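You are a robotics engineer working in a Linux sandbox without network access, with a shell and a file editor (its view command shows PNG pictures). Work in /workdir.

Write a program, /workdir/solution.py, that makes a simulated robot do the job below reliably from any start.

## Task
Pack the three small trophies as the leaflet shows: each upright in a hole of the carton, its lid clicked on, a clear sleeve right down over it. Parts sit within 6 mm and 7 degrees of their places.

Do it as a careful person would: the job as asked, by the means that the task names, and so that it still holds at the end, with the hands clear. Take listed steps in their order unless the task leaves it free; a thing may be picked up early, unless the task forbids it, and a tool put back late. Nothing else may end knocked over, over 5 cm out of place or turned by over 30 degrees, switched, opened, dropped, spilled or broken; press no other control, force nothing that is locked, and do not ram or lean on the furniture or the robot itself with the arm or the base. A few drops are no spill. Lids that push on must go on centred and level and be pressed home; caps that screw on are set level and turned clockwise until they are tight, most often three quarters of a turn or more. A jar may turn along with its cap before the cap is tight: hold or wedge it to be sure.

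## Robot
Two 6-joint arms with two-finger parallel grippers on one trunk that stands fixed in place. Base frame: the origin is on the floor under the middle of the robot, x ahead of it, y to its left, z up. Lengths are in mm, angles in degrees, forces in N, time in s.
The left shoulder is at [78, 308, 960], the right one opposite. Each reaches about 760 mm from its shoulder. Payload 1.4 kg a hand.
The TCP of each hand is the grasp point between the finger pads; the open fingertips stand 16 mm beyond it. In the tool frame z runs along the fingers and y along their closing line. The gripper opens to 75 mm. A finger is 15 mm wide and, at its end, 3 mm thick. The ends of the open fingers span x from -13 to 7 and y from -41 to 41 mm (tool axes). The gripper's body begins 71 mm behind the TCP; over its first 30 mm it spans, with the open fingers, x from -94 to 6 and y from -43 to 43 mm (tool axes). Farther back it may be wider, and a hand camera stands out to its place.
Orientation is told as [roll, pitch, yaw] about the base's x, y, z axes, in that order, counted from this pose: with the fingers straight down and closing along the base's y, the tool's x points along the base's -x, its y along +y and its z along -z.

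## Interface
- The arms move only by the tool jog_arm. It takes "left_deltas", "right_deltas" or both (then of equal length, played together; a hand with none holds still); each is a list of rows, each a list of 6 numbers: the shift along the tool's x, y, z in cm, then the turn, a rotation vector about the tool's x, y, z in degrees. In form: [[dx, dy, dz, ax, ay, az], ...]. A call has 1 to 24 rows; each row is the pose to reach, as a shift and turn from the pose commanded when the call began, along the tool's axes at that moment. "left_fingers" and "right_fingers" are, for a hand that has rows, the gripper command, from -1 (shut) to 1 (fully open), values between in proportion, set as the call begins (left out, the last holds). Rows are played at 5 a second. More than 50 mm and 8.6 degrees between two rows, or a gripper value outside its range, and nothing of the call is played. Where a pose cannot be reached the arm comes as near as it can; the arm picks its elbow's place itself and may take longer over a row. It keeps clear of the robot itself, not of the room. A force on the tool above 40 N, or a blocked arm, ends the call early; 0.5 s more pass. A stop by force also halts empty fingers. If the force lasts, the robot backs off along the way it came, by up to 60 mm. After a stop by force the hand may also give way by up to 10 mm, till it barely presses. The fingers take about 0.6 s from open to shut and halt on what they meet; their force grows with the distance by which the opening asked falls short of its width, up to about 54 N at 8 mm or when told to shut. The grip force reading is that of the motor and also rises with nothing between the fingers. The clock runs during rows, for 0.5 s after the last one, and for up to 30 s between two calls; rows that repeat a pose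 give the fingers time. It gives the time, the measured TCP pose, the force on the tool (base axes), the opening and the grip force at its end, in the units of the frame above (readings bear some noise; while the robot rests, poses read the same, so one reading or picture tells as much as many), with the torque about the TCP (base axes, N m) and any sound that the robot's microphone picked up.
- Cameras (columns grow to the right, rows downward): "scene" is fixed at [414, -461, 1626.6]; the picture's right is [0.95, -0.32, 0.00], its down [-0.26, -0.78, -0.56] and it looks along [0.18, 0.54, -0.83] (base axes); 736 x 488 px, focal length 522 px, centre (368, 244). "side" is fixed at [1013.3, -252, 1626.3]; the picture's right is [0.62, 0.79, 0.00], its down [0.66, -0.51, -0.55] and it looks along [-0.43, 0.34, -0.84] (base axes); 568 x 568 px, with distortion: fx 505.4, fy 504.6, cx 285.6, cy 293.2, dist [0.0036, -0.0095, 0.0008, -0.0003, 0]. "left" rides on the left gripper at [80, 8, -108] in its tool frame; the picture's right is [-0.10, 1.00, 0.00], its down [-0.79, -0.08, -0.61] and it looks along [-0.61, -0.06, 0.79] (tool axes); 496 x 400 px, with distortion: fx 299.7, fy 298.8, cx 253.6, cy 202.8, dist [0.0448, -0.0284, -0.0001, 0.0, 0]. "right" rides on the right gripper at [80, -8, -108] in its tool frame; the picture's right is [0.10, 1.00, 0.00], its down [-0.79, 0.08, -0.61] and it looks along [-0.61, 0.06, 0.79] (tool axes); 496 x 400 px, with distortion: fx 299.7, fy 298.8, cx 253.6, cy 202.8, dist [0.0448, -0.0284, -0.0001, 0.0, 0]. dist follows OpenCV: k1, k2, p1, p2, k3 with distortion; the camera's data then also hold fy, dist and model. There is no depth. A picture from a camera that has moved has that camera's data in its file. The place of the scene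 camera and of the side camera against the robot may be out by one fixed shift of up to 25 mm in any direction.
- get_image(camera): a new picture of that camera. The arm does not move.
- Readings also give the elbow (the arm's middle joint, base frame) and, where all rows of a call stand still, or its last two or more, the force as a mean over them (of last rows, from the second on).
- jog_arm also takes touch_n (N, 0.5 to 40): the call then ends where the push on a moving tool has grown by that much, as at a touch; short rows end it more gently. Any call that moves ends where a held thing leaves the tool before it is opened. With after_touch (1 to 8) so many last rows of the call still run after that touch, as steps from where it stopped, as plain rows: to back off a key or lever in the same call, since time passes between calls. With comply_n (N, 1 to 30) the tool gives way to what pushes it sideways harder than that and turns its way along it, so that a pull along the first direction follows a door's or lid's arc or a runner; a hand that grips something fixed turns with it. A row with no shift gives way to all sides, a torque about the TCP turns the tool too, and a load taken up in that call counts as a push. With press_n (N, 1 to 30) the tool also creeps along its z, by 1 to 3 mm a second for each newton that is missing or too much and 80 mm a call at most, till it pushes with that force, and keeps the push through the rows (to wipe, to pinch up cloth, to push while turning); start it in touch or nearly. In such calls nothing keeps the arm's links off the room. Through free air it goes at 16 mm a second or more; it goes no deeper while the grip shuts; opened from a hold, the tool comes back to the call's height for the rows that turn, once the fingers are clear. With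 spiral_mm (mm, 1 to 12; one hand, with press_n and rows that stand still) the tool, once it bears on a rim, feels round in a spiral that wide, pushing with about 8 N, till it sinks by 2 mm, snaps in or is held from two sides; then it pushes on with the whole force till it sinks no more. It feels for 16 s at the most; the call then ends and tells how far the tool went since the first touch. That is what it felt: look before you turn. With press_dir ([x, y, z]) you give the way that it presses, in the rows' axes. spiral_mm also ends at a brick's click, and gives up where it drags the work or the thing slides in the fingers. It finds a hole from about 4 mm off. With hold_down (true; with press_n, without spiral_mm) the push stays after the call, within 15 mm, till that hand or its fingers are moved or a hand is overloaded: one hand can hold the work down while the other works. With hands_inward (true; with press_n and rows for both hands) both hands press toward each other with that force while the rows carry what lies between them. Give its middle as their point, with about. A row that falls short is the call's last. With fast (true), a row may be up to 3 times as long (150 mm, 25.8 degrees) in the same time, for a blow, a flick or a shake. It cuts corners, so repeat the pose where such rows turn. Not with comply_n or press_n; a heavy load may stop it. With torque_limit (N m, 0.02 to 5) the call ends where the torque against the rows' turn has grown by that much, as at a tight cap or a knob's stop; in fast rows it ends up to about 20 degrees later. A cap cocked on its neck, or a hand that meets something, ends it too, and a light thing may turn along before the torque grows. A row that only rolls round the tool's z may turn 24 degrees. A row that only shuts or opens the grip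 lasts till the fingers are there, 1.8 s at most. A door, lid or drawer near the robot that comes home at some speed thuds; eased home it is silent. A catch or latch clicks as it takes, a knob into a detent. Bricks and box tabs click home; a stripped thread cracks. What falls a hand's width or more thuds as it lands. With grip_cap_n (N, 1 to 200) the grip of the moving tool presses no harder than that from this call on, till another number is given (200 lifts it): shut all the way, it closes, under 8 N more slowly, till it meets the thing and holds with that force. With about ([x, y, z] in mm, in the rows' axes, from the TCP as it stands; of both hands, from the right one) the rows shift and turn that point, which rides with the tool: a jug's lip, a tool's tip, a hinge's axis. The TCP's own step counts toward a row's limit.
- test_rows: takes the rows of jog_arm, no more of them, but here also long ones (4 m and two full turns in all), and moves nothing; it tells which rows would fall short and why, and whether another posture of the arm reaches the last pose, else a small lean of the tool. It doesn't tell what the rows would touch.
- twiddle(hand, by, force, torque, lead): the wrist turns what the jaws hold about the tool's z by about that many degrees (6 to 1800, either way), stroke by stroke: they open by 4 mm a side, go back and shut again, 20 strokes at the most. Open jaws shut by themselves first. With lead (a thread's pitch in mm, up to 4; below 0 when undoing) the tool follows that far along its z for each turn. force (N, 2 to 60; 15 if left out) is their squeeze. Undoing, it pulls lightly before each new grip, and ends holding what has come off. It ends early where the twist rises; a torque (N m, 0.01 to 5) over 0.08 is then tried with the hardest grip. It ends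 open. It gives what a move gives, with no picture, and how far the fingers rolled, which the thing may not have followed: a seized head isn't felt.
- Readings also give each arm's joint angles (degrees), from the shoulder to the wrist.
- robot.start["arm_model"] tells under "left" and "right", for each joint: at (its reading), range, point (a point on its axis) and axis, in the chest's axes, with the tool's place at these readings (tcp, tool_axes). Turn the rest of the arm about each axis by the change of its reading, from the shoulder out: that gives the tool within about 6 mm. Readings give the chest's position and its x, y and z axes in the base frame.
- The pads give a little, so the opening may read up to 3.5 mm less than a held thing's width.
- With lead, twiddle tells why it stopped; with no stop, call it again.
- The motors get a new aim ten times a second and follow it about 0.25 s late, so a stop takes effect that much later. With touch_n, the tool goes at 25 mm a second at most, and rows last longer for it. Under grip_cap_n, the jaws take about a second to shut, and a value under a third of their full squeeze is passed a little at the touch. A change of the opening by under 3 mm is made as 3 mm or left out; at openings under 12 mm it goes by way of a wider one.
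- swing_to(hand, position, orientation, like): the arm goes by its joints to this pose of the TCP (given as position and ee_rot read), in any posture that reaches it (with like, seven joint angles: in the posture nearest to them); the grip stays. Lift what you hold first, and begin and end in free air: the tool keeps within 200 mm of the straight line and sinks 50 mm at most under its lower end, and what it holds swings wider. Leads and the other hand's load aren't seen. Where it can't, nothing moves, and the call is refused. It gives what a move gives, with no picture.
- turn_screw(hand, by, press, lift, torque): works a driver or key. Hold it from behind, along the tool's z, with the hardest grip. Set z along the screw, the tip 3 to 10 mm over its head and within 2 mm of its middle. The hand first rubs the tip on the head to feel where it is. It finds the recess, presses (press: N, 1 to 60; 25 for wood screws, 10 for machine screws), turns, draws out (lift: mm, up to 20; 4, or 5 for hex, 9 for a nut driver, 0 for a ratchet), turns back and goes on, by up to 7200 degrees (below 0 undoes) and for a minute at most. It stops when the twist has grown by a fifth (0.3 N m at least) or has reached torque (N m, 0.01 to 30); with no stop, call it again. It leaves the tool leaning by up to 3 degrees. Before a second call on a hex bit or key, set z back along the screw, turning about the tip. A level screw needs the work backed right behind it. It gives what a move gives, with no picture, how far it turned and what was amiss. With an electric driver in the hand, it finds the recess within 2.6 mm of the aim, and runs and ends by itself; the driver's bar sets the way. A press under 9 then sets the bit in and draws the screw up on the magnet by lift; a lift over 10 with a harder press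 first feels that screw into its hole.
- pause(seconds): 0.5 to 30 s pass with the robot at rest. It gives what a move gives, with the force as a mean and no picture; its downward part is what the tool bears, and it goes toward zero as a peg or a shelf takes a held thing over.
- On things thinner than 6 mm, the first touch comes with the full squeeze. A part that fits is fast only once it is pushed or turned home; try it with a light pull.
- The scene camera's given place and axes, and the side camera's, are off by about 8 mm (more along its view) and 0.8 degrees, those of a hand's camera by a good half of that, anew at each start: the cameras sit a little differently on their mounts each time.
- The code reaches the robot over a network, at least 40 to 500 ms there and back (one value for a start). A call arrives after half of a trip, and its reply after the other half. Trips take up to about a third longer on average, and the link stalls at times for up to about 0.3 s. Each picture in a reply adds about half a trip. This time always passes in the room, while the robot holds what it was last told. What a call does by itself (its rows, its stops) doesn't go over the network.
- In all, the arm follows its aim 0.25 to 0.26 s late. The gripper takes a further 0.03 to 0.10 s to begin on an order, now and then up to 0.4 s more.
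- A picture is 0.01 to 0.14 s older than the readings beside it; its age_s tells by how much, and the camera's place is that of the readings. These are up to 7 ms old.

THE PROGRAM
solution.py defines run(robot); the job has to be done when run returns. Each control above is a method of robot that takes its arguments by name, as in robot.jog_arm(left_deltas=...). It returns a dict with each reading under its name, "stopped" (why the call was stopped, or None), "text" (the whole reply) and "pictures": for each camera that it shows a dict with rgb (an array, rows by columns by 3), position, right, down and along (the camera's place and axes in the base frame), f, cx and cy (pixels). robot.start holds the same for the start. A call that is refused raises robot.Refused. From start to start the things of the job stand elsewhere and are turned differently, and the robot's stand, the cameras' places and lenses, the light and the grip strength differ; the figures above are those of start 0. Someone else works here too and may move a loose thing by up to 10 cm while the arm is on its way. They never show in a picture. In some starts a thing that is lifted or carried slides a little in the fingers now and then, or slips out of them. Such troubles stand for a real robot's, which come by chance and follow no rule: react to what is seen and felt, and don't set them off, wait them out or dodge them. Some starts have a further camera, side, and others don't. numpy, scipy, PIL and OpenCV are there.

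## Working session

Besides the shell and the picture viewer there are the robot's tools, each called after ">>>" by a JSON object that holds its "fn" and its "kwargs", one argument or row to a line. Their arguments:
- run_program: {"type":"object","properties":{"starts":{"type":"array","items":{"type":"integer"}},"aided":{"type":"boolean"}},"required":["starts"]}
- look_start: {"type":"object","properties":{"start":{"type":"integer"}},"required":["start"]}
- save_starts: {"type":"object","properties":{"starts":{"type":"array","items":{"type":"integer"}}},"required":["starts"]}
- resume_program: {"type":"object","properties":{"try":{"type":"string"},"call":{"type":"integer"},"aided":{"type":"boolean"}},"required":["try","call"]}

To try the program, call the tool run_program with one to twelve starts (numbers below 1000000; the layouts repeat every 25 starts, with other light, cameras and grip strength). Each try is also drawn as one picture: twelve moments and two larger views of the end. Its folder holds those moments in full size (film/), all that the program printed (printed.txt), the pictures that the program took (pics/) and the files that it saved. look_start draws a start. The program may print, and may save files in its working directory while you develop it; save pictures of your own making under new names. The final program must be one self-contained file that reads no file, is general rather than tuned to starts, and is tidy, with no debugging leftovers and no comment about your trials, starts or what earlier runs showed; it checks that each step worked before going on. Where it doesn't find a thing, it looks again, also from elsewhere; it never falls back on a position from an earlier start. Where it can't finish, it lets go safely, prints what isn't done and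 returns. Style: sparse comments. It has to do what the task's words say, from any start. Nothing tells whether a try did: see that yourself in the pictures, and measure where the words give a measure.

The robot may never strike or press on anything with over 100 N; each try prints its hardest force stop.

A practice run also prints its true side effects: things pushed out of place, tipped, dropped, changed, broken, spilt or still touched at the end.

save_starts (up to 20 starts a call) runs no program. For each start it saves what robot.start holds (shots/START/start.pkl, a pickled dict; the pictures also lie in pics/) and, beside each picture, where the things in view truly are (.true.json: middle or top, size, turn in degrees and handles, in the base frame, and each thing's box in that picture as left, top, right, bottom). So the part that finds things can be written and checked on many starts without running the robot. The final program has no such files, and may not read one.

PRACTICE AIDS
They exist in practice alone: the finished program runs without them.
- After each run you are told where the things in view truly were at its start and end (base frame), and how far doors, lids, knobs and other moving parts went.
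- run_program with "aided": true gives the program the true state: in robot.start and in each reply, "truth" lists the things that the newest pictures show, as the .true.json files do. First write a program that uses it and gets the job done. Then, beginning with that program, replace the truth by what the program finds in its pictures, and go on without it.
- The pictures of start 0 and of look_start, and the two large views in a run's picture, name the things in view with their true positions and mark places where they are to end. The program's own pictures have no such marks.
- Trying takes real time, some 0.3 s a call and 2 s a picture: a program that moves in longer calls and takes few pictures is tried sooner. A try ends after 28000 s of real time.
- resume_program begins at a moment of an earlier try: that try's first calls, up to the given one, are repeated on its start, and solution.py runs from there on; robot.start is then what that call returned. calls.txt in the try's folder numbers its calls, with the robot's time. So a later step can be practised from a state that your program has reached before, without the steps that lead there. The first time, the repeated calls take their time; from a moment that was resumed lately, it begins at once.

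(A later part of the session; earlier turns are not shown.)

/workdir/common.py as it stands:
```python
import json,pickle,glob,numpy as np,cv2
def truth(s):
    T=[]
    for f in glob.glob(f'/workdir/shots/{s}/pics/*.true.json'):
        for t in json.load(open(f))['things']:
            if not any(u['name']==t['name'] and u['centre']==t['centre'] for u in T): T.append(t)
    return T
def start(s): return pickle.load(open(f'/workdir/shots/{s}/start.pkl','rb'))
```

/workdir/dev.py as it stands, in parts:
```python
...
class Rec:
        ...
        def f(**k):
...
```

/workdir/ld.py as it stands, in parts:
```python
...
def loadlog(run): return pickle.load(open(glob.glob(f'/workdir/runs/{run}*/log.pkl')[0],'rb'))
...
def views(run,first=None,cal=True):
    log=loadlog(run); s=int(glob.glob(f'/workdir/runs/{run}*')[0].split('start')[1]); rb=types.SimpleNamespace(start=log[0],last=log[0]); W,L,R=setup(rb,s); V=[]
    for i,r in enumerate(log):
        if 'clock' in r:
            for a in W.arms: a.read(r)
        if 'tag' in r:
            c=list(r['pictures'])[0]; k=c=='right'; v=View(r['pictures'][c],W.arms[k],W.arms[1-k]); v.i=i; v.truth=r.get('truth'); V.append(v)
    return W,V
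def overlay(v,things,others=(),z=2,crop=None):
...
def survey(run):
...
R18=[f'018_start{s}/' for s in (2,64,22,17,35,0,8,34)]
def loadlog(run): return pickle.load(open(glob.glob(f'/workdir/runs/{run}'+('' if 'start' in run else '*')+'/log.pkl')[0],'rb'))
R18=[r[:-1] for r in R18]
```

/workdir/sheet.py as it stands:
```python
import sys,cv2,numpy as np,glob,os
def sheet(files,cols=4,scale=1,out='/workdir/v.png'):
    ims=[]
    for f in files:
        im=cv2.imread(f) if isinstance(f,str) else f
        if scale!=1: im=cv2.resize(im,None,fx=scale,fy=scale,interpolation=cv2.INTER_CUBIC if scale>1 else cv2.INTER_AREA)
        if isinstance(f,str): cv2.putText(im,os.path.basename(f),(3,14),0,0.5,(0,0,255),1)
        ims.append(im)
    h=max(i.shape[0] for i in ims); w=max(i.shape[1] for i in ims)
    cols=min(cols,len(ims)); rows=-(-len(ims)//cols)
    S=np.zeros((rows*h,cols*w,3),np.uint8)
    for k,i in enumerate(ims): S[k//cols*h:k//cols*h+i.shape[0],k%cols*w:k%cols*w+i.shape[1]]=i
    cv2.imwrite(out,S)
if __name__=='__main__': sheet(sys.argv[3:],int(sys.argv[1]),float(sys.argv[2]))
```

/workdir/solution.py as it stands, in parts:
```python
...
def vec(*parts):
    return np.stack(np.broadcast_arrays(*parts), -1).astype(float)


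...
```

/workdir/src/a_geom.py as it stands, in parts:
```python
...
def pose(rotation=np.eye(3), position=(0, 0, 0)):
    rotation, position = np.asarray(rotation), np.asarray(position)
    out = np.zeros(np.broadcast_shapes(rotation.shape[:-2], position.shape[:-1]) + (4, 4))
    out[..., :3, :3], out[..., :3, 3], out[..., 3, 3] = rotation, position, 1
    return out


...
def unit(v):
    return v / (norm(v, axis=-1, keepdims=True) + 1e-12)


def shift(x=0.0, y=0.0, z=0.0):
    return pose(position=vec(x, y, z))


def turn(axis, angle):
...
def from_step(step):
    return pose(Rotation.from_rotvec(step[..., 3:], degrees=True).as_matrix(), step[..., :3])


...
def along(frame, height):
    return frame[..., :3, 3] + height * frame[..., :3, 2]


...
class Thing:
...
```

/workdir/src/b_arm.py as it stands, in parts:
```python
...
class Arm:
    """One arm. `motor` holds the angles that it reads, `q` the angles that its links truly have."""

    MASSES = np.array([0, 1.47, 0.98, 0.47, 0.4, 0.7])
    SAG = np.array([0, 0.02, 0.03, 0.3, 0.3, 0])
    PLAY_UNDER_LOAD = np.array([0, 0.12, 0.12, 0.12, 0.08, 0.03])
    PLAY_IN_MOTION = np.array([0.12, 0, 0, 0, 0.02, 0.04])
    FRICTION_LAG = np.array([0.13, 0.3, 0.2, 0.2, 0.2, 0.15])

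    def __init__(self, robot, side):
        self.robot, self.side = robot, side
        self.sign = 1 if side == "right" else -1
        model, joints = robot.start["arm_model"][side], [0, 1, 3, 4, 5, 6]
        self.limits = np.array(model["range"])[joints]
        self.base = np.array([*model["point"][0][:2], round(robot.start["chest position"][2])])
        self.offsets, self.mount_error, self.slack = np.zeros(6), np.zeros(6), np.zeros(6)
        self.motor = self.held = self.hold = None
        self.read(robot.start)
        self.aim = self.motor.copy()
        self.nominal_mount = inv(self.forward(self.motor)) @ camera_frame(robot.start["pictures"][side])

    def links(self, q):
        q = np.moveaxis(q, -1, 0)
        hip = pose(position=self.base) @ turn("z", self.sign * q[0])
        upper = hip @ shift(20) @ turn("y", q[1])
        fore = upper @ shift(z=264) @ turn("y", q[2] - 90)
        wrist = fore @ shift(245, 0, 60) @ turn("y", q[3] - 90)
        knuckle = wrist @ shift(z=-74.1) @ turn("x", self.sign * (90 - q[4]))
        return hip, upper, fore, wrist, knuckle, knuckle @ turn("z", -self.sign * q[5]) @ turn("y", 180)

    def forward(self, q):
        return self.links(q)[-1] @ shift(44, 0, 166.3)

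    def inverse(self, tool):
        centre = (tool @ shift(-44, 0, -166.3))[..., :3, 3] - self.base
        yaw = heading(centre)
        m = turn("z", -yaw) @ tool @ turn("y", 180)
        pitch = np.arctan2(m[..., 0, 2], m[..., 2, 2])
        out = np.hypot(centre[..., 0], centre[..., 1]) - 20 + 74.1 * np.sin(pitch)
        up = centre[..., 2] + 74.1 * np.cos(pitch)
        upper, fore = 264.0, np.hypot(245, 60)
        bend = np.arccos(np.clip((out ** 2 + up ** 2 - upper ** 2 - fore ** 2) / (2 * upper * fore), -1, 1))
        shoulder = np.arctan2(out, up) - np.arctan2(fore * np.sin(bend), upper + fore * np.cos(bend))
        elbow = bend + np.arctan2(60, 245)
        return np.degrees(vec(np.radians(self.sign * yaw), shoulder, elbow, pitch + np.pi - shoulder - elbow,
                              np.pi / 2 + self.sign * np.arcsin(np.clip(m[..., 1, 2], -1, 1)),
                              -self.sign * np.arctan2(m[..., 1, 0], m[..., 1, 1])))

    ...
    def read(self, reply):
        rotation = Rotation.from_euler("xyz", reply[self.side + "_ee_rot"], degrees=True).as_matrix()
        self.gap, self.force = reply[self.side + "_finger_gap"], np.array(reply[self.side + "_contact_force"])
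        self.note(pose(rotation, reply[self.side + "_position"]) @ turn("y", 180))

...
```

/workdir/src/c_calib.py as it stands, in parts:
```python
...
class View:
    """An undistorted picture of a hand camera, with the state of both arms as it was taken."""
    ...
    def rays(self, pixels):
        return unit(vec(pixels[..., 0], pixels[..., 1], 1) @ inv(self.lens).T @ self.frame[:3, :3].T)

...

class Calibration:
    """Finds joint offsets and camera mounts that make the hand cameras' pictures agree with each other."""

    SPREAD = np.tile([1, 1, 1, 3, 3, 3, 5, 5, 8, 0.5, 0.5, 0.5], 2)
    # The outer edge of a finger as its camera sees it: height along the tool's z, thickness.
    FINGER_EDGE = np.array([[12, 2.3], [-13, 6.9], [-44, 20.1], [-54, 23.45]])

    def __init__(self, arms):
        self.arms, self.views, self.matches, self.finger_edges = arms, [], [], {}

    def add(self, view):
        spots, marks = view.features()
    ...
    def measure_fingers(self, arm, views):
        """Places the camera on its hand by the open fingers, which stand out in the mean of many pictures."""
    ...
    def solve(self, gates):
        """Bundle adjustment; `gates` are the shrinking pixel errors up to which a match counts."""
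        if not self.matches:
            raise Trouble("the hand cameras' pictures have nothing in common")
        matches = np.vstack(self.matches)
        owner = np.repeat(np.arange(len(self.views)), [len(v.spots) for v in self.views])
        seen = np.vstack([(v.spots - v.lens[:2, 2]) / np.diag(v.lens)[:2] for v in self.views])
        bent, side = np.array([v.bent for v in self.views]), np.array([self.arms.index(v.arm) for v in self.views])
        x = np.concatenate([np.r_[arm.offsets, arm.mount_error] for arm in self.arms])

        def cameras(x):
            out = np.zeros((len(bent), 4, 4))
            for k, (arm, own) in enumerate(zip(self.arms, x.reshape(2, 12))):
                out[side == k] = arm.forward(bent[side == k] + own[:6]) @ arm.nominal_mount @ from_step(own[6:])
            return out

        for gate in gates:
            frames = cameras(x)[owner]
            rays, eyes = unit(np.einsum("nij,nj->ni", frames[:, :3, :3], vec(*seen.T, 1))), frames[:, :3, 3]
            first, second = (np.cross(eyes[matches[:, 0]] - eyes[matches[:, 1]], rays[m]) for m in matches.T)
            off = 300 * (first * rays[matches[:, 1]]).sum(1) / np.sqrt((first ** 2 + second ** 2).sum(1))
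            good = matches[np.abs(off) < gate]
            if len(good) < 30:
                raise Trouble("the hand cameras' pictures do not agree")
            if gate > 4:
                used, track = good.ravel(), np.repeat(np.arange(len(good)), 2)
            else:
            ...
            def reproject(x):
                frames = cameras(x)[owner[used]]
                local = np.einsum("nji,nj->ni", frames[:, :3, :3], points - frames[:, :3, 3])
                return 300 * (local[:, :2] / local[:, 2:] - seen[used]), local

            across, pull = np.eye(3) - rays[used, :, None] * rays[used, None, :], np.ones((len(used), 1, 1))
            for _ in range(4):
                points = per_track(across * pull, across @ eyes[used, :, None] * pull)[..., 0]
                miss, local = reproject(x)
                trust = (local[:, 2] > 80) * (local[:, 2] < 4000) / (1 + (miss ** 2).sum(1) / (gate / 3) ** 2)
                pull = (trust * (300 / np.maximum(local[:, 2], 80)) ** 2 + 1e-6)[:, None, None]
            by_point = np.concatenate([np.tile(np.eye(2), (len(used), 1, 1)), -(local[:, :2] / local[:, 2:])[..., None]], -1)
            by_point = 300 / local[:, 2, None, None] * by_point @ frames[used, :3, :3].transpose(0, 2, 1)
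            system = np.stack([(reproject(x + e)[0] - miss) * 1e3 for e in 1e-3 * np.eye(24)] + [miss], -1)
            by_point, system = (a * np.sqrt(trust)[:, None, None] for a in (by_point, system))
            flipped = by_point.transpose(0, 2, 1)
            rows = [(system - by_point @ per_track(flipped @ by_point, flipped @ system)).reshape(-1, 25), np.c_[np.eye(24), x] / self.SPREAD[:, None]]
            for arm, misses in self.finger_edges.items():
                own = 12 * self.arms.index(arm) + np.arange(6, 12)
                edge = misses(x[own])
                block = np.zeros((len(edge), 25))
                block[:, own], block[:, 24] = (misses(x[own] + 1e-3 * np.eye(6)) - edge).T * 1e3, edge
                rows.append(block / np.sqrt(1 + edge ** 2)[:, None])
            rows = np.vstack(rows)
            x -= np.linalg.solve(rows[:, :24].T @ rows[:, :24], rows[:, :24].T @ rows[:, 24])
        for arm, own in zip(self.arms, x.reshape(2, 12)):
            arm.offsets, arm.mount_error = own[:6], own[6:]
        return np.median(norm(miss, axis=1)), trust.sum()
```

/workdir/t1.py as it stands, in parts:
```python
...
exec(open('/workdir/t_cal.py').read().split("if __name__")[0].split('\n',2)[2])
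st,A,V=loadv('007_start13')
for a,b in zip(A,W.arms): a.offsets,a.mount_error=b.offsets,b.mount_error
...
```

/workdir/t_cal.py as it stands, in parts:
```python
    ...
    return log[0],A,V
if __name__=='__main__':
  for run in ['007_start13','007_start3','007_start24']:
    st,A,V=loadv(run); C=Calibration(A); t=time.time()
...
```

```bash
cd /workdir && cat > c4.py <<'EOF'
exec(open('ld.py').read())
import inspect
src=open('src/c_calib.py').read(); src=src[src.index('class Calibration'):].replace("        return np.median(norm(miss","        self.dump=(seen[used],owner[used],track,points,trust)\n        return np.median(norm(miss"); exec(src)
def load(a,q):
    axes, at = a.axes(q)
    centres = [at[0], (at[1] + at[2]) / 2, (at[2] + at[3]) / 2, (at[3] + at[4]) / 2, at[4], along(a.links(q)[-1], 76)]
    weights = vec(0, 0, -9.81e-3 * a.MASSES)
    return np.array([axes[i] @ np.cross(centres[i:] - at[i], weights[i:]).sum(0) for i in range(6)])
out={}
for run in R18+['007_start13','007_start3','007_start24']:
    log=loadlog(run); rb=types.SimpleNamespace(start=log[0],last=log[0]); A=[Arm(rb,'left'),Arm(rb,'right')]; V=[]
    for i,r in enumerate(log):
        if 'clock' in r:
            for a in A: a.read(r)
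        if 'tag' in r:
            c=list(r['pictures'])[0]; k=c=='right'; v=View(r['pictures'][c],A[k],A[1-k]); v.st=np.r_[A[k].motor,A[k].slack,load(A[k],A[k].motor),v.bent,k]; V.append(v)
    C=Calibration(A)
    for a in A: C.measure_fingers(a,[v for v in V if v.arm is a])
    for v in V: C.add(v)
    print(C.solve([60,30,12,6,4,3,3,3]))
    out[run]=(C.dump,np.array([v.st for v in C.views]),np.array([np.r_[a.offsets,a.mount_error] for a in A]),[a.nominal_mount for a in A])
pickle.dump(out,open('/tmp/ba.pkl','wb'))
EOF
python3 c4.py
cat > c5.py <<'EOF'
exec(open('ld.py').read())
from common import start
D=pickle.load(open('/tmp/ba.pkl','rb')); rb=types.SimpleNamespace(start=start(0)); A=[Arm(rb,'left'),Arm(rb,'right')]
names=['off']*6+['mnt']*6+['sag']*6+['play']*6+['slack']*6+['scale']*6+['len']*6+['base']*6+['intr']*4+['twist']*5; N=len(names); names=np.array(names)
def cam(a,st,p,M):
    q=st[:,18:24]+p[:6]+p[12:18]*st[:,12:18]+p[18:24]*np.tanh(st[:,12:18]/.05)-p[24:30]*st[:,6:12]+p[30:36]*(st[:,:6]-[0,20,90,50,90,0])/100
    q=q.T; l=p[36:42]; w=p[52:57]
    return pose(position=a.base)@from_step(p[42:48])@turn('z',a.sign*q[0])@shift(20+l[0])@turn('x',w[0])@turn('y',q[1])@shift(z=264+l[1])@turn('x',w[1])@turn('z',w[2])@turn('y',q[2]-90)@shift(245+l[2],l[3],60)@turn('x',w[3])@turn('z',w[4])@turn('y',q[3]-90)@shift(l[5],0,-74.1-l[4])@turn('x',a.sign*(90-q[4]))@turn('z',-a.sign*q[5])@turn('y',180)@shift(44,0,166.3)@M@from_step(p[6:12])
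def system(run,x):
    (seen,own,track,_,_),st,_,M=D[run]
    gather=sparse.csr_matrix((np.ones(len(own)),(track,np.arange(len(own)))))
    def per(sq,r):
        sq,r=((gather@a.reshape(len(own),-1)).reshape(-1,*a.shape[1:]) for a in (sq,r)); return np.linalg.solve(sq+1e-9*np.eye(3),r)[track]
    def fr(x):
        F=np.zeros((len(st),4,4))
        for k in (0,1): F[st[:,24]==k]=cam(A[k],st[st[:,24]==k],x.reshape(2,N)[k],M[k])
        I=x.reshape(2,N)[st[own,24].astype(int),48:52]
        return F[own],seen*(1+I[:,:1]/100+I[:,3:]/100*(seen**2).sum(1,keepdims=True))+I[:,1:3]/300
    def rep(x):
        F,s=fr(x); l=np.einsum('nji,nj->ni',F[:,:3,:3],P-F[:,:3,3]); return 300*(l[:,:2]/l[:,2:]-s),l
    F,s=fr(x); rays=unit(np.einsum('nij,nj->ni',F[:,:3,:3],vec(*s.T,1))); ac=np.eye(3)-rays[:,:,None]*rays[:,None]; pull=np.ones((len(own),1,1))
    for _ in range(5):
        P=per(ac*pull,ac@F[:,:3,3:]*pull)[...,0]; m,l=rep(x); tr=(l[:,2]>80)*(l[:,2]<4000)/(1+(m**2).sum(1)/.6**2); pull=(tr*(300/np.maximum(l[:,2],80))**2+1e-6)[:,None,None]
    bp=np.concatenate([np.tile(np.eye(2),(len(own),1,1)),-(l[:,:2]/l[:,2:])[...,None]],-1); bp=300/l[:,2,None,None]*bp@F[:,:3,:3].transpose(0,2,1)
    S=np.stack([(rep(x+e)[0]-m)*1e3 for e in 1e-3*np.eye(2*N)]+[m],-1); bp,S=(a*np.sqrt(tr)[:,None,None]/.4 for a in (bp,S)); f=bp.transpose(0,2,1)
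    R=(S-bp@per(f@bp,f@S)).reshape(-1,2*N+1); R[:,-1]-=R[:,:-1]@x
    return R.T@R,np.median(norm(m,axis=1))
if __name__=='__main__':
  H={}
  sp=np.tile(np.r_[1,1,1,3,3,3,.5,.5,.8,.5,.5,.5,[.01,.05,.05,.2,.2,.2],[.1]*12,[.3]*6,[1]*6,[1]*3,[.2]*3,[.3,1,1,.3],[.2]*5],2)
  for run in D:
    x0=np.zeros((2,N)); x0[:,:12]=D[run][2]; x=x0.ravel().copy(); mu=np.zeros((2,N)); mu[:,6:9]=x0[:,6:9]; mu=mu.ravel(); e=[]
    for it in range(4):
        h,m=system(run,x); e.append(m); x=np.linalg.solve(h[:-1,:-1]+np.diag(sp**-2),-h[:-1,-1]+mu/sp**2)
    print(run,np.array(e)); H[run]=(h,mu)
  pickle.dump(H,open('/tmp/H.pkl','wb'))
EOF
python3 c5.py
```

```text
(np.float64(0.24128120525012445), np.float64(1655.4370639138062))
(np.float64(0.23197347196751558), np.float64(1831.2111163778973))
(np.float64(0.3270400906439798), np.float64(1395.5581860312482))
(np.float64(0.22587122404712462), np.float64(1391.1954457445704))
(np.float64(0.30613660165133705), np.float64(1572.8175416464812))
(np.float64(0.29005091769314634), np.float64(2097.910234049862))
(np.float64(0.3136174173611913), np.float64(1887.2763286010636))
(np.float64(0.28211204170019555), np.float64(1593.097990766781))
(np.float64(0.44337960770898194), np.float64(5909.2004106427385))
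(np.float64(0.5767322430447318), np.float64(4792.148215562207))
(np.float64(0.45340104617891647), np.float64(5459.33848658389))
018_start2 [0.22 0.16 0.16 0.16]
018_start64 [0.22 0.17 0.16 0.16]
018_start22 [0.29 0.19 0.18 0.17]
018_start17 [0.2  0.16 0.15 0.15]
018_start35 [0.28 0.19 0.18 0.18]
018_start0 [0.27 0.18 0.17 0.17]
018_start8 [0.28 0.18 0.18 0.18]
018_start34 [0.26 0.2  0.19 0.19]
007_start13 [0.41 0.34 0.33 0.33]
007_start3 [0.53 0.48 0.47 0.47]
007_start24 [0.42 0.36 0.35 0.35]
```

```bash
cd /workdir && cat > c6.py <<'EOF'
exec(open('c5.py').read().split("if __name__")[0])
H=pickle.load(open('/tmp/H.pkl','rb'))
sp=np.r_[1,1,1,3,3,3,.5,.5,.8,.5,.5,.5,[.01,.05,.05,.2,.2,.2],[.1]*12,[.3]*6,[1]*6,[1]*3,[.2]*3,[.3,1,1,.3],[.2]*5]; sp0=sp.copy()*3; sp0[:6]=1e-3; sp0[42:48]=1e-3
E=np.vstack([np.eye(N)]*2)
for it in range(300):
    P=np.diag(np.tile(sp,2)**-2); a=np.diag(sp0**-2); b=np.zeros(N); K=[]
    for run,(h,mu) in H.items():
        h=h*(.15 if run[:3]=='007' else .7); C=inv(h[:-1,:-1]+P); K.append((h,mu,C))
        a+=E.T@(P-P@C@P)@E; b+=E.T@(P@C@(-h[:-1,-1]-h[:-1,:-1]@mu))
    m=np.linalg.solve(a,b); X=np.array([C@(-h[:-1,-1]+P@(mu+E@m))-mu-E@m for h,mu,C in K]).reshape(-1,N); v=np.array([np.diag(C) for h,mu,C in K]).reshape(-1,N)
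    sp=np.sqrt((X**2).sum(0)/(1-v/sp**2+1e-6).sum(0))+1e-4
np.set_printoptions(precision=3)
for n in dict.fromkeys(names): print(n,'mean',m[names==n],'+-',np.sqrt(np.diag(inv(a)))[names==n],'spread',sp[names==n])
st=np.vstack([d[1] for d in D.values()]); print(st[:,12:18].min(0),st[:,12:18].max(0))
np.set_printoptions(precision=2)
print(X[:,sp>.02*sp0].round(2)[:8], names[sp>.02*sp0])
EOF
python3 c6.py
```

```text
off mean [ 0.  0. -0.  0.  0. -0.] +- [0.001 0.001 0.001 0.001 0.001 0.001] spread [0.405 0.355 0.503 2.333 1.355 2.269]
mnt mean [-0.928  0.28  -0.845  0.055  0.138 -0.336] +- [0.765 0.238 0.255 0.064 0.215 0.277] spread [0.982 0.    0.32  0.287 0.197 0.241]
sag mean [ 0.     0.049 -0.002  0.153 -0.103  0.   ] +- [0.03  0.009 0.016 0.061 0.184 0.6  ] spread [0.    0.    0.021 0.043 0.    0.   ]
play mean [ 0.     0.087 -0.223 -0.007  0.043  0.   ] +- [0.3   0.112 0.146 0.024 0.014 0.3  ] spread [0.    0.061 0.076 0.075 0.045 0.   ]
slack mean [ 0.012  0.019 -0.     0.011  0.006  0.009] +- [0.006 0.006 0.006 0.007 0.008 0.007] spread [0.025 0.017 0.018 0.029 0.031 0.025]
scale mean [ 0.045 -0.038  0.262  0.152 -0.172 -0.02 ] +- [0.038 0.146 0.139 0.132 0.138 0.01 ] spread [0.104 0.065 0.075 0.    0.174 0.019]
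len mean [ 0.492 -0.871 -0.883  0.04   0.65   0.472] +- [0.562 0.575 0.544 0.292 0.346 0.265] spread [0.621 0.683 0.    1.016 0.    0.317]
base mean [-0.  0.  0. -0. -0.  0.] +- [0.001 0.001 0.001 0.001 0.001 0.001] spread [5.173 2.146 1.157 0.052 0.242 0.099]
intr mean [-0.186 -0.038 -0.281 -0.099] +- [0.035 0.077 0.106 0.034] spread [0.    0.218 0.    0.001]
twist mean [ 0.064  0.06   0.04  -0.042 -0.054] +- [0.023 0.029 0.019 0.024 0.017] spread [0.081 0.119 0.063 0.093 0.002]
[ 0.     1.089  2.727 -0.793 -0.398 -0.   ] [ 0.    14.079  6.257  1.46   0.46   0.   ]
[[-0.11  0.1  -0.2  -2.32 -0.69  2.57 -0.04  0.1   0.05 -0.27 -0.34  0.   -0.01  0.   -0.    0.04 -0.02 -0.04 -0.02  0.01  0.04  0.03 -0.01 -0.12 -0.01  0.02  0.06  0.   -0.57 -0.4   0.96 -0.09  1.79 -0.12 -0.45  0.
   0.14  0.01 -0.07 -0.03 -0.02  0.03  0.06]
 [ 0.01  0.49 -0.21 -2.45  0.55 -0.4  -1.04  0.15 -0.12 -0.01  0.15  0.   -0.02  0.01 -0.   -0.   -0.    0.01  0.01 -0.01 -0.02 -0.    0.01  0.   -0.02  0.03 -0.07 -0.01  0.49 -0.43 -0.49  0.17 -1.79  0.12  0.45  0.01
  -0.14  0.    0.06 -0.08  0.11 -0.03 -0.06]
 [ 0.15 -0.22 -0.47 -0.21  1.99  1.84  0.44  0.    0.26  0.04 -0.05 -0.01  0.03 -0.01 -0.01 -0.02  0.08 -0.02 -0.01 -0.01  0.01 -0.03  0.03 -0.01  0.04  0.01  0.11 -0.01 -0.49 -0.06  0.92 -0.04  0.5   0.12 -0.15  0.03
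   0.01 -0.01  0.06  0.02 -0.15 -0.05  0.15]
 [ 0.18  0.03 -0.82 -1.44 -0.95 -0.48 -0.85 -0.07  0.42 -0.05  0.08 -0.01 -0.02  0.   -0.02  0.    0.01  0.02 -0.02 -0.02  0.    0.    0.03 -0.02  0.02 -0.03  0.08 -0.01  0.18  0.52 -0.48 -0.06 -0.5  -0.12  0.15 -0.03
  -0.01  0.01  0.31 -0.09 -0.   -0.07  0.02]
 [-0.56 -0.27 -0.05  5.58 -1.89  3.76  0.79 -0.11  0.23 -0.1  -0.3   0.01 -0.03 -0.01 -0.    0.01 -0.03 -0.   -0.01 -0.03 -0.04  0.03  0.01 -0.09  0.01 -0.05 -0.07  0.01  0.15 -0.62 -1.28 -0.04  5.52  2.68 -0.34  0.01
   0.18  0.03  0.1  -0.04  0.12 -0.08 -0.04]
 [-0.21 -0.24  0.06  2.27 -0.86 -1.16 -0.97  0.04 -0.06  0.06  0.21 -0.02 -0.07 -0.01  0.    0.    0.    0.03  0.01  0.01  0.    0.02  0.03  0.02  0.01  0.04 -0.03 -0.   -0.6  -0.34 -0.87  0.06 -5.52 -2.68  0.34 -0.01
  -0.18 -0.01  0.01 -0.05 -0.09  0.   -0.14]
 [-0.17  0.43 -0.33  0.7  -1.42  0.1   0.11  0.09 -0.3   0.18  0.21  0.    0.02  0.01 -0.01  0.09  0.02 -0.03 -0.    0.   -0.    0.    0.01 -0.06  0.02 -0.02  0.07 -0.01 -0.    0.29  0.21  0.03 -0.88  0.03  0.48  0.01
   0.12  0.01  0.06 -0.08 -0.09 -0.01  0.06]
 [-0.22  0.15  0.53  0.77 -0.02 -1.29 -0.54 -0.04  0.1   0.08  0.17  0.01  0.01  0.    0.01  0.06 -0.04 -0.    0.01 -0.01 -0.   -0.01 -0.01 -0.03 -0.   -0.01  0.12  0.   -0.09  0.2  -0.66 -0.09  0.88 -0.03 -0.48 -0.02
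  -0.12 -0.01 -0.07 -0.05  0.13 -0.03 -0.12]] ['off' 'off' 'off' 'off' 'off' 'off' 'mnt' 'mnt' 'mnt' 'mnt' 'mnt' 'sag' 'sag' 'play' 'play' 'play' 'play' 'slack' 'slack' 'slack' 'slack' 'slack' 'slack' 'scale' 'scale' 'scale' 'scale' 'scale' 'len' 'len' 'len' 'len'
 'base' 'base' 'base' 'base' 'base' 'base' 'intr' 'twist' 'twist' 'twist' 'twist']
```

```bash
cd /workdir && cat > c6.py <<'EOF'
exec(open('c5.py').read().split("if __name__")[0])
H=pickle.load(open('/tmp/H.pkl','rb')); np.set_printoptions(precision=3)
def go(var,mean,show=0):
    sp=np.r_[1,1,1,3,3,3,.5,.5,.8,.5,.5,.5,[.01,.05,.05,.2,.2,.2],[.1]*12,[.3]*6,[1]*6,[1]*3,[.2]*3,[.3,1,1,.3],[.2]*5]; sp0=sp.copy()*3
    sp[~np.isin(names,var.split())]=1e-4; sp0[~np.isin(names,mean.split())]=1e-4; sp0[[19,20]]*=.2; fix=sp<2e-4
    E=np.vstack([np.eye(N)]*2)
    for it in range(40):
        P=np.diag(np.tile(sp,2)**-2); a=np.diag(sp0**-2); b=np.zeros(N); K=[]
        for run,(h,mu) in H.items():
            h=h*(.15 if run[:3]=='007' else .7); C=inv(h[:-1,:-1]+P); K.append((h,mu,C))
            a+=E.T@(P@C@h[:-1,:-1])@E; b+=E.T@(P@C@(-h[:-1,-1]-h[:-1,:-1]@mu))
        m=np.linalg.solve(a,b); Y=[C@(-h[:-1,-1]+P@(mu+E@m)) for h,mu,C in K]; X=np.array([y-k[1]-E@m for y,k in zip(Y,K)]).reshape(-1,N); v=np.array([np.diag(C) for h,mu,C in K]).reshape(-1,N)
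        ev=sum(np.r_[y,1]@h@np.r_[y,1]-np.linalg.slogdet(C@P)[1] for y,(h,mu,C) in zip(Y,K))+((X/sp)**2).sum()
        sp=np.where(fix,1e-4,np.sqrt((X**2).sum(0)/(1-v/sp**2+1e-6).sum(0))+1e-4)
    print(var,'|',mean,round(ev))
    if show:
        for n in dict.fromkeys(names):
            if n in var or n in mean: print('   ',n,'mean',m[names==n] if n in mean else '','spread',sp[names==n] if n in var else '')
go('off mnt','')
go('off mnt','mnt sag play slack',1)
for e in 'base len twist scale play slack sag intr'.split(): go('off mnt '+e,'mnt sag play slack')
for e in 'len twist scale intr'.split(): go('off mnt','mnt sag play slack '+e)
go('off mnt base len','mnt sag play slack intr',1)
go('off mnt base len play slack','mnt sag play slack intr',1)
go('off mnt base len play slack twist','mnt sag play slack intr')
go('off mnt base len play slack twist scale sag','mnt sag play slack intr')
EOF
python3 c6.py
```

```text
off mnt |  14471
off mnt | mnt sag play slack 13580
    off mean  spread [0.833 0.392 0.604 2.236 1.341 2.245]
    mnt mean [-0.67  -0.176  0.246  0.052  0.044 -0.218] spread [1.311 0.396 0.595 0.283 0.158 0.308]
    sag mean [0.    0.022 0.02  0.013 0.254 0.   ] spread 
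    play mean [ 0.     0.139 -0.056 -0.016  0.016  0.   ] spread 
    slack mean [0.008 0.03  0.007 0.008 0.009 0.007] spread 
off mnt base | mnt sag play slack 12469
off mnt len | mnt sag play slack 12432
off mnt twist | mnt sag play slack 12468
off mnt scale | mnt sag play slack 12593
off mnt play | mnt sag play slack 13275
off mnt slack | mnt sag play slack 12588
off mnt sag | mnt sag play slack 12890
off mnt intr | mnt sag play slack 13411
off mnt | mnt sag play slack len 13443
off mnt | mnt sag play slack twist 13511
off mnt | mnt sag play slack scale 13509
off mnt | mnt sag play slack intr 13540
off mnt base len | mnt sag play slack intr 12085
    off mean  spread [0.428 0.322 0.478 2.344 1.367 2.247]
    mnt mean [-0.357  0.03  -0.468  0.079 -0.007 -0.155] spread [0.939 0.541 0.678 0.303 0.2   0.264]
    sag mean [ 0.     0.028 -0.009  0.087  0.33   0.   ] spread 
    play mean [ 0.     0.102 -0.02  -0.019  0.016  0.   ] spread 
    slack mean [0.009 0.018 0.003 0.012 0.012 0.01 ] spread 
    len mean  spread [1.454 1.398 0.941 1.379 1.771 1.189]
    base mean  spread [4.92  2.079 2.269 0.117 0.245 0.086]
    intr mean [-0.109 -0.092 -0.15  -0.065] spread 
off mnt base len play slack | mnt sag play slack intr 11544
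    off mean  spread [0.433 0.405 0.529 2.283 1.368 2.26 ]
    mnt mean [-0.721  0.124 -0.708  0.089  0.083 -0.283] spread [0.943 0.107 0.547 0.314 0.198 0.231]
    sag mean [ 0.     0.027 -0.012  0.105  0.229  0.   ] spread 
    play mean [ 0.     0.093 -0.014 -0.006  0.025  0.   ] spread [0.    0.044 0.056 0.077 0.038 0.   ]
    slack mean [0.007 0.019 0.003 0.015 0.015 0.008] spread [0.031 0.026 0.035 0.034 0.023 0.035]
    len mean  spread [0.912 1.225 0.808 1.276 1.332 1.12 ]
    base mean  spread [5.019 2.107 1.488 0.068 0.264 0.088]
    intr mean [-0.15  -0.058 -0.174 -0.067] spread 
off mnt base len play slack twist | mnt sag play slack intr 11161
off mnt base len play slack twist scale sag | mnt sag play slack intr 11109
```

```bash
cd /workdir && python3 - <<'EOF'
p='/workdir/src/b_arm.py'; s=open(p).read()
s=s.replace("SAG = np.array([0, 0.02, 0.03, 0.3, 0.3, 0])","SAG = np.array([0, 0.055, 0.025, 0.42, 0.4, 0])").replace("[0, 0.12, 0.12, 0.12, 0.08, 0.03]","[0, 0.2, 0.05, 0.11, 0.11, 0]").replace("[0.12, 0, 0, 0, 0.02, 0.04]","[0.13, 0.02, 0, 0.01, 0.03, 0.05]")
s=s.replace('self.base = np.array([*model["point"][0][:2], round(robot.start["chest position"][2])])','self.base = self.nominal_base = shift(*model["point"][0][:2], round(robot.start["chest position"][2]))')
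s=s.replace("hip = pose(position=self.base) @","hip = self.base @")
s=s.replace("        centre = (tool @ shift(-44, 0, -166.3))[..., :3, 3] - self.base\n","        tool = inv(self.base) @ tool\n        centre = (tool @ shift(-44, 0, -166.3))[..., :3, 3]\n")
s=s.replace("self.offsets, self.mount_error, self.slack = np.zeros(6), np.zeros(6), np.zeros(6)","self.offsets, self.mount_error, self.base_error, self.slack = np.zeros((4, 6))")
s=s.replace("    def links(self, q):","    def correct(self, errors):\n        self.offsets, self.mount_error, self.base_error = errors.reshape(3, 6).copy()\n        self.base = self.nominal_base @ from_step(self.base_error)\n\n    def links(self, q):")
open(p,'w').write(s)
p='/workdir/src/c_calib.py'; s=open(p).read()
s=s.replace("np.tile([1, 1, 1, 3, 3, 3, 5, 5, 8, 0.5, 0.5, 0.5], 2)","np.tile([1.5, 1, 1, 4, 4, 4, 6, 6, 10, 0.6, 0.6, 0.6, 3, 3, 3, 0.2, 0.2, 0.01], 2)")
s=s.replace("np.r_[arm.offsets, arm.mount_error] for","np.r_[arm.offsets, arm.mount_error, arm.base_error] for")
s=s.replace("""x.reshape(2, 12))):
                out[side == k] = arm.forward(bent[side == k] + own[:6]) @ arm.nominal_mount @ from_step(own[6:])""","""x.reshape(2, -1))):
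                arm.correct(own)
                out[side == k] = arm.forward(bent[side == k] + arm.offsets) @ arm.mount""")
s=s.replace("np.eye(24)","np.eye(len(x))").replace("reshape(-1, 25)","reshape(-1, len(x) + 1)").replace("own = 12 *","own = 18 *").replace("(len(edge), 25)","(len(edge), len(x) + 1)").replace("block[:, 24]","block[:, -1]").replace("rows[:, :24]","rows[:, :-1]").replace("rows[:, 24]","rows[:, -1]")
s=s.replace("""        for arm, own in zip(self.arms, x.reshape(2, 12)):
            arm.offsets, arm.mount_error = own[:6], own[6:]
""","        cameras(x)\n")
open(p,'w').write(s)
EOF
rm /tmp/cal_*; cat > t3.py <<'EOF'
exec(open('ld.py').read())
ims=[]
for run in R18[3:6:2]:
    W,V=survey(run); T=[Thing(*t) for t in pickle.load(open(f'/tmp/th_{run}.pkl','rb'))]
    for v in V[12:14]+V[21:]:
        ims.append(overlay(v,[t for t in T if t.kind=='trophy'],T,3,640))
sheet([i for i in ims if i is not None],3)
EOF
python3 t2.py | sed 's/  */ /g' | grep -v sleeve | cut -c1-130; python3 t3.py
```

```text
018_start2 crate [14.84 -6.37 6.3 ] [-0.86 -1.25 9.38] [0.4 0.92] carton [ 6.16 -1.63 -15.3 ] [0.84 0.57 1.14] 2.8
 trophy 0.89 0.18 248 X | 0.85 0.22 252 X | 0.83 0.31 299 [-1.7 -0.9 5.4] | 0.56 0.10 359 X | 0.56 0.08 334 X 3.5
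 lid 0.69 0.52 297 [ 1.1 -0.8 2.2] | 0.69 0.68 231 [ 0.6 -0.8 3.1] | 0.62 0.46 363 [-0.2 -1.4 1.9] | 0.40 0.31 38 X | 0.38 0.22 99
018_start64 crate [17.13 -2.74 3.52] [-3.11 -3.13 7.26] [0.55 0.87] carton [ 0.87 5.74 -7.52] [0.77 0.55 0.58] 2.7
 trophy 0.84 0.27 257 X | 0.82 0.20 364 X | 0.73 0.20 332 X | 0.53 0.15 374 X | 0.53 0.14 360 X 3.4
 lid 0.61 0.45 246 [0.9 0.6 3.4] | 0.60 0.45 298 [ 2.1 -0.9 2.7] | 0.55 0.36 264 [-3.2 1.6 2.3] | 0.38 0.25 139 X | 0.31 0.16 133 
018_start22 crate [-22.3 -5.12 20.07] [-5.36 0.64 4.38] [0.82 0.93] carton [-18.7 6.12 -5.07] [0.77 0.57 0.94] 2.8
 trophy 0.76 0.22 381 X | 0.67 0.31 295 [-2.1 0.1 -1.7] | 0.67 0.20 282 [17.8 0.9 4. ] | 0.56 0.10 231 X | 0.55 0.11 382 X 3.6
 lid 0.60 0.37 305 [4.5 1.3 2.6] | 0.58 0.49 334 [4.6 1.1 3.1] | 0.47 0.30 69 X | 0.46 0.40 491 [5.4 1.8 1. ] | 0.37 0.00 0 X | 0.
018_start17 crate [ 6.86 -11. 8.66] [ 0.5 -0.33 2.8 ] [0.9 0.9] carton [-7.86 -3. -9.66] [0.77 0.54 0.94] 2.8
 trophy 0.93 0.39 362 [0.4 0.5 2.1] | 0.88 0.33 376 [ 2.8 -3.1 -0. ] | 0.87 0.32 278 [5.3 3.1 1.9] | 0.58 0.25 127 X | 0.57 0.13 1
 lid 0.60 0.58 188 [-0.5 -1.5 5.4] | 0.60 0.48 252 [-0.5 -1.5 3.1] | 0.55 0.04 26 X | 0.52 0.41 182 [-1.9 1.6 3.6] | 0.47 0.10 81 
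018_start35 crate [-7.87 3.82 11.54] [2.77 0.74 3.36] [0.85 0.93] carton [-11.13 -5.82 -8.54] [0.77 0.56 1.04] 2.9
 trophy 0.72 0.16 371 X | 0.71 0.18 372 X | 0.67 0.25 314 [17.8 1.2 0.4] | 0.54 0.13 524 X | 0.53 0.16 437 X 3.8
 lid 0.65 0.50 259 [-0.5 1.1 4.2] | 0.61 0.42 308 [-0.5 -0.1 3.3] | 0.48 0.34 382 [-2. -1.7 2.4] | 0.47 0.18 63 X | 0.46 0.48 87 X
018_start0 crate [-17.85 -5.87 16.48] [-7.05 0.76 4.25] [0.83 0.92] carton [-12.15 10.87 -10.48] [0.73 0.57 0.86] 2.8
 trophy 0.83 0.20 422 [15. 3.4 2.8] | 0.78 0.23 295 X | 0.76 0.25 310 [16.1 2.6 4.2] | 0.54 0.06 111 X | 0.53 0.05 91 X 3.5
 lid 0.64 0.54 261 [4.2 0.2 3.4] | 0.61 0.49 395 [5.4 0.6 2.4] | 0.44 0.39 359 [ 4.5 3.9 -0.4] | 0.41 0.21 112 X | 0.36 0.15 62 X 
018_start8 crate [-17.04 -3.85 10.16] [-10.67 0.63 5.05] [0.82 0.87] carton [ 7.04 18.85 -9.16] [0.71 0.46 0.35] 2.8
 trophy 0.79 0.17 317 X | 0.70 0.23 271 [ 5.9 3.6 -3.3] | 0.69 0.23 370 [-0.7 2.5 1.8] | 0.56 0.16 101 X | 0.55 0.11 273 X 3.6
 lid 0.67 0.60 369 [ 7.4 -1.8 2.5] | 0.60 0.51 397 [7. 1.3 1.3] | 0.50 0.44 354 [5.8 4.4 1.8] | 0.46 0.00 0 X | 0.45 0.00 0 X | 0.
018_start34 crate [ 15.63 9.53 -22.46] [ 16.1 4.41 -14.16] [0.41 0.32] carton [-12.63 4.47 -4.54] [0.43 0.54 0.98] 2.7
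 trophy 0.93 0.14 413 X | 0.89 0.19 342 X | 0.86 0.14 448 X | 0.54 0.13 208 X | 0.53 0.18 255 X 3.5
 lid 0.63 0.40 319 [ 1.9 -1.5 0.9] | 0.62 0.59 348 [ 1.5 -1.6 3.4] | 0.60 0.49 327 [ 1.1 -1.6 3.9] | 0.42 0.21 211 X | 0.41 0.15 3
```

View /workdir/v.png

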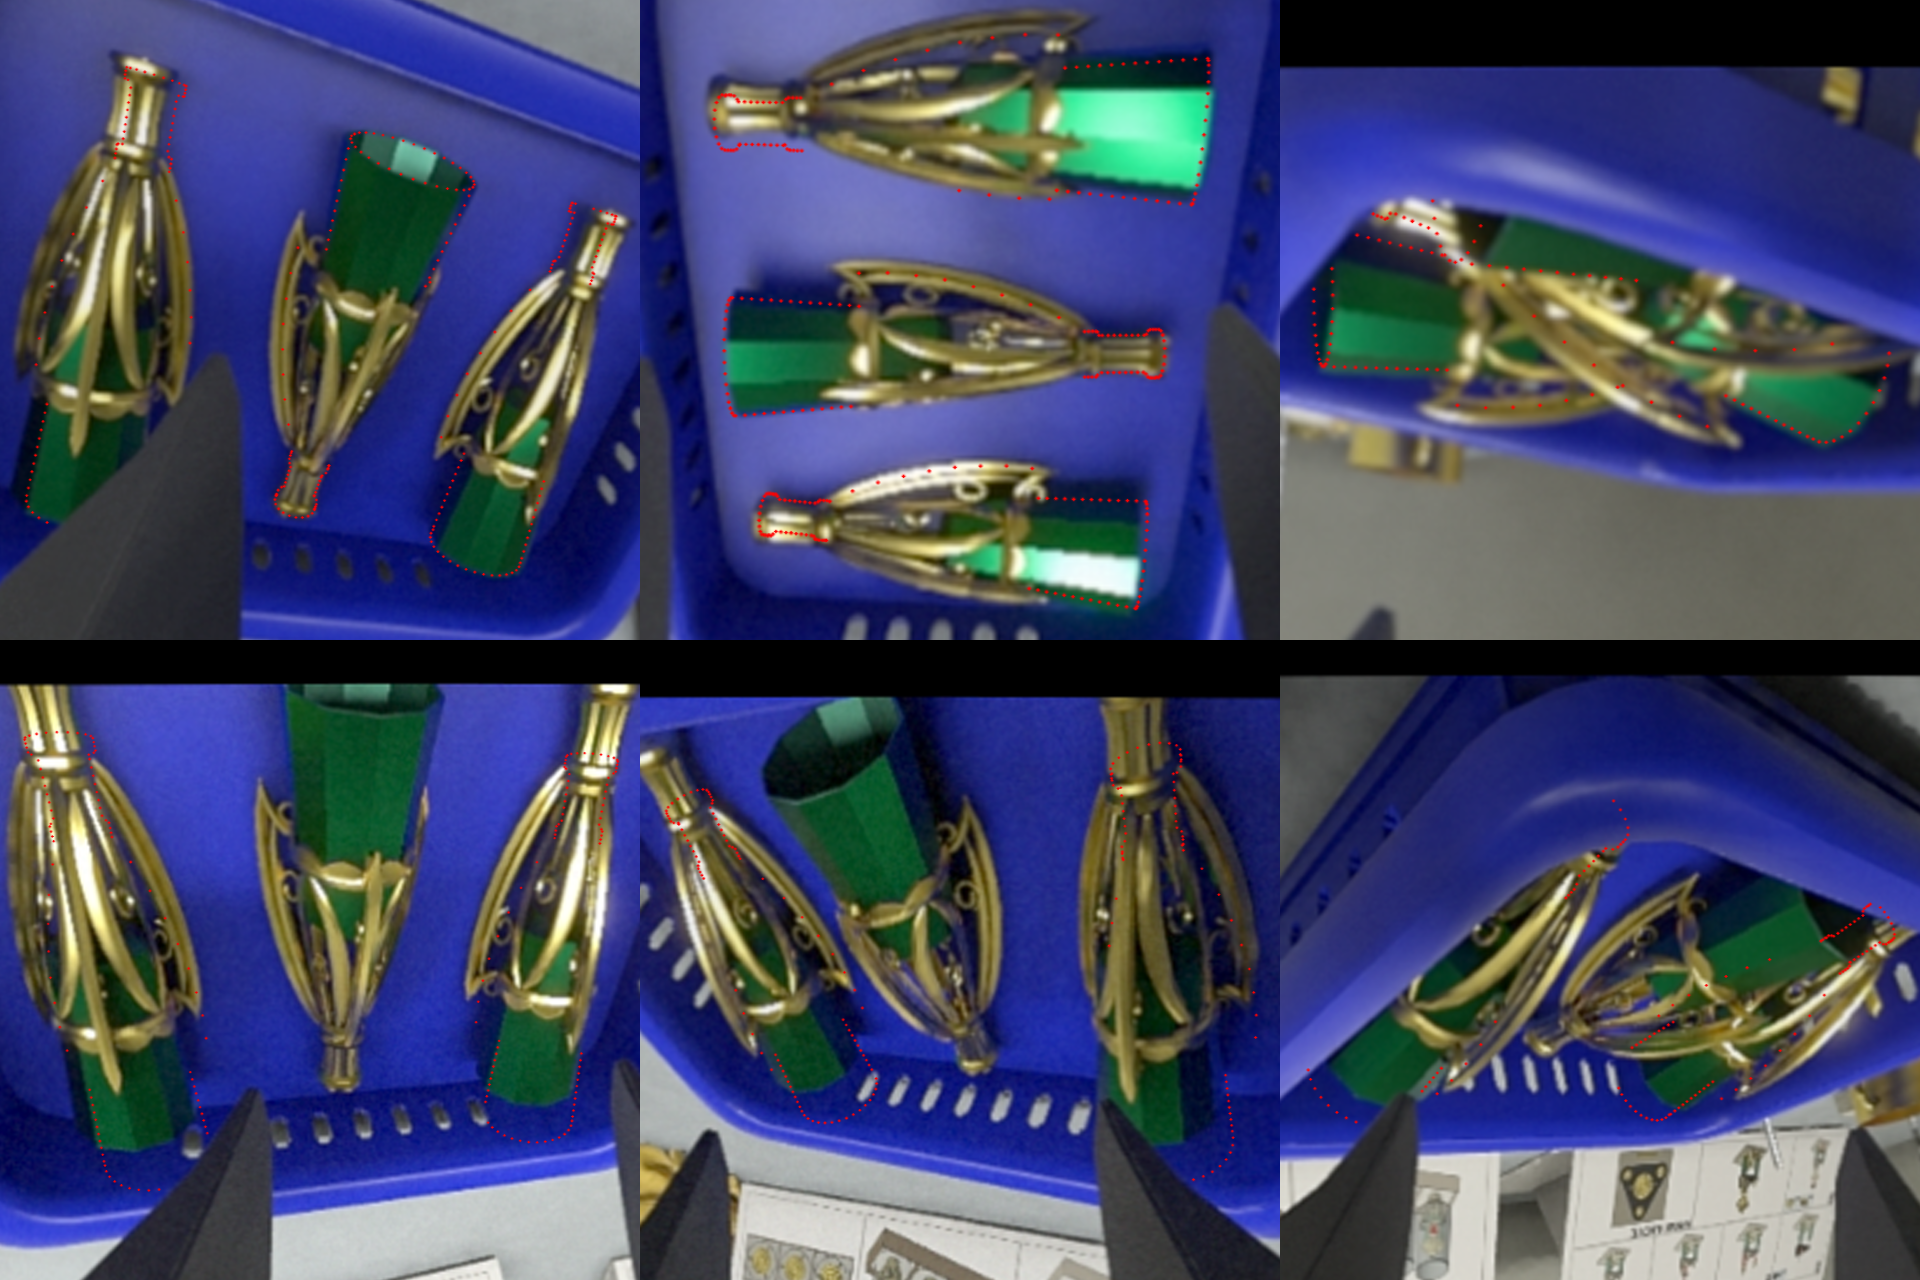

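```bash
cd /workdir && cat > c7.py <<'EOF'
exec(open('c5.py').read().split("if __name__")[0])
H=pickle.load(open('/tmp/H.pkl','rb'))
sp=np.tile(np.r_[.5,1,1,3,3,3,1,.5,.6,.4,.4,.4,[1e-4]*6,[.05]*6,[.03]*6,[1e-3]*6,[.5]*6,[15]*3,[.01]*3,[.001]*4,[.05]*5],2)
for run,(h,mu) in H.items():
    mu=mu.copy(); m=mu.reshape(2,N); m[:,12:18]=[0,.03,-.005,.11,.1,0]; m[:,18:24]=[0,.08,-.07,0,.03,0]
    C=inv(h[:-1,:-1]+np.diag(sp**-2)); x=(C@(-h[:-1,-1]+mu/sp**2)).reshape(2,N); log=loadlog(run); rb=types.SimpleNamespace(start=log[0]); d=[]
    for k,s in enumerate(('left','right')):
        a=Arm(rb,s); d.append((a.forward(a.bent+x[k,:6])-a.forward(a.motor))[:3,3])
    print(run,x[0,:6],x[1,:6],'base L-R',x[0,42:45]-x[1,42:45],'disp',d[0],d[1],'R-L',d[1]-d[0])
print(np.sqrt(np.diag(C))[:6])
EOF
python3 c7.py | sed 's/  */ /g'
```

```text
018_start2 [-0.11 0.25 -0.11 -2.41 -0.65 2.97] [-0.09 0.64 -0.14 -2.69 0.49 -0.96] base L-R [ 4.06 0.62 -2.79] disp [ 9.85 -4.91 -5.81] [ 9.26 6.33 -9.33] R-L [-0.59 11.23 -3.51]
018_start64 [ 0.15 0.09 -0.68 -0.3 2.04 2.16] [ 0.17 0.17 -1.18 -1.24 -1.01 -1. ] base L-R [0.73 1.39 0.31] disp [ 4.65 2.81 -1.32] [ 3.9 8.66 -0.47] R-L [-0.75 5.86 0.85]
018_start22 [-0.33 0.06 -0.08 5.45 -1.76 4.08] [-0.25 -0.21 0.05 1.86 -0.78 -1.65] base L-R [13.16 9.79 -2.36] disp [-20.01 -15.12 2.18] [-8.11 -3.77 -0.42] R-L [11.91 11.35 -2.59]
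018_start17 [-0.24 0.64 -0.21 0.48 -1.42 0.46] [-0.25 0.35 0.51 0.73 -0.15 -1.77] base L-R [-2.41 0.24 -0.47] disp [-2.86 -1.26 -6.18] [-5.65 -1.27 -6.06] R-L [-2.8 -0.01 0.12]
018_start35 [ 0.03 0.1 -0.44 1.13 -1.31 1.64] [-0. -0.12 0.03 2.56 0.02 1.22] base L-R [-6.27 6.35 3.21] disp [-2.46 -5.88 -1.01] [-11.56 0.77 0.58] R-L [-9.1 6.65 1.59]
018_start0 [-0.14 0.49 -0.06 3.29 -0.42 0.23] [-0.06 -0.13 0.83 -0.83 -0.74 -1.36] base L-R [13.51 0.87 -3.33] disp [-12.67 -6.34 -1.84] [-0.51 0.79 -5.96] R-L [12.17 7.13 -4.12]
018_start8 [ 0.08 0.25 -0.03 0.03 1.39 -3.66] [ 0.13 -0.82 1.03 -4.21 -1.7 -3.53] base L-R [13.01 -1.52 -0.26] disp [-1.41 6.17 -3.28] [13.17 1.47 -6.35] R-L [14.58 -4.7 -3.08]
018_start34 [ 0.13 0.58 -1.21 3. 1.16 -3.86] [ 0.17 0.05 -1.17 3.1 1.23 -0.45] base L-R [ 6.97 -5.62 1.56] disp [-7.92 5.05 1.8 ] [-3.97 -9.09 0.1 ] R-L [ 3.95 -14.14 -1.7 ]
007_start13 [ 0.7 -0.12 0.33 1.24 1.81 -2.4 ] [ 0.95 0. -0.63 1.57 3.46 3.19] base L-R [ 1.72 -1.87 1.74] disp [-7.03 2.12 -1.91] [-4.6 -3.71 1.44] R-L [ 2.43 -5.83 3.35]
007_start3 [-0.09 0.32 0.37 0.03 0.87 -1.64] [-0.15 0.32 0.43 0.23 -0.75 1.88] base L-R [-3.98 0.19 1.37] disp [-3.09 3.47 -5.27] [-3.56 2.98 -5.61] R-L [-0.46 -0.49 -0.34]
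007_start24 [-0.25 -0.05 0.25 3.61 -0.36 -1.76] [-0.14 -0.25 1.19 0.74 -0.71 -2.22] base L-R [ 6.41 -1.24 -3.73] disp [-15.99 -4.37 -0.31] [-8.28 -2.01 -5.38] R-L [ 7.71 2.37 -5.07]
[0.35 0.09 0.1 0.05 0.05 0.3 ]
```

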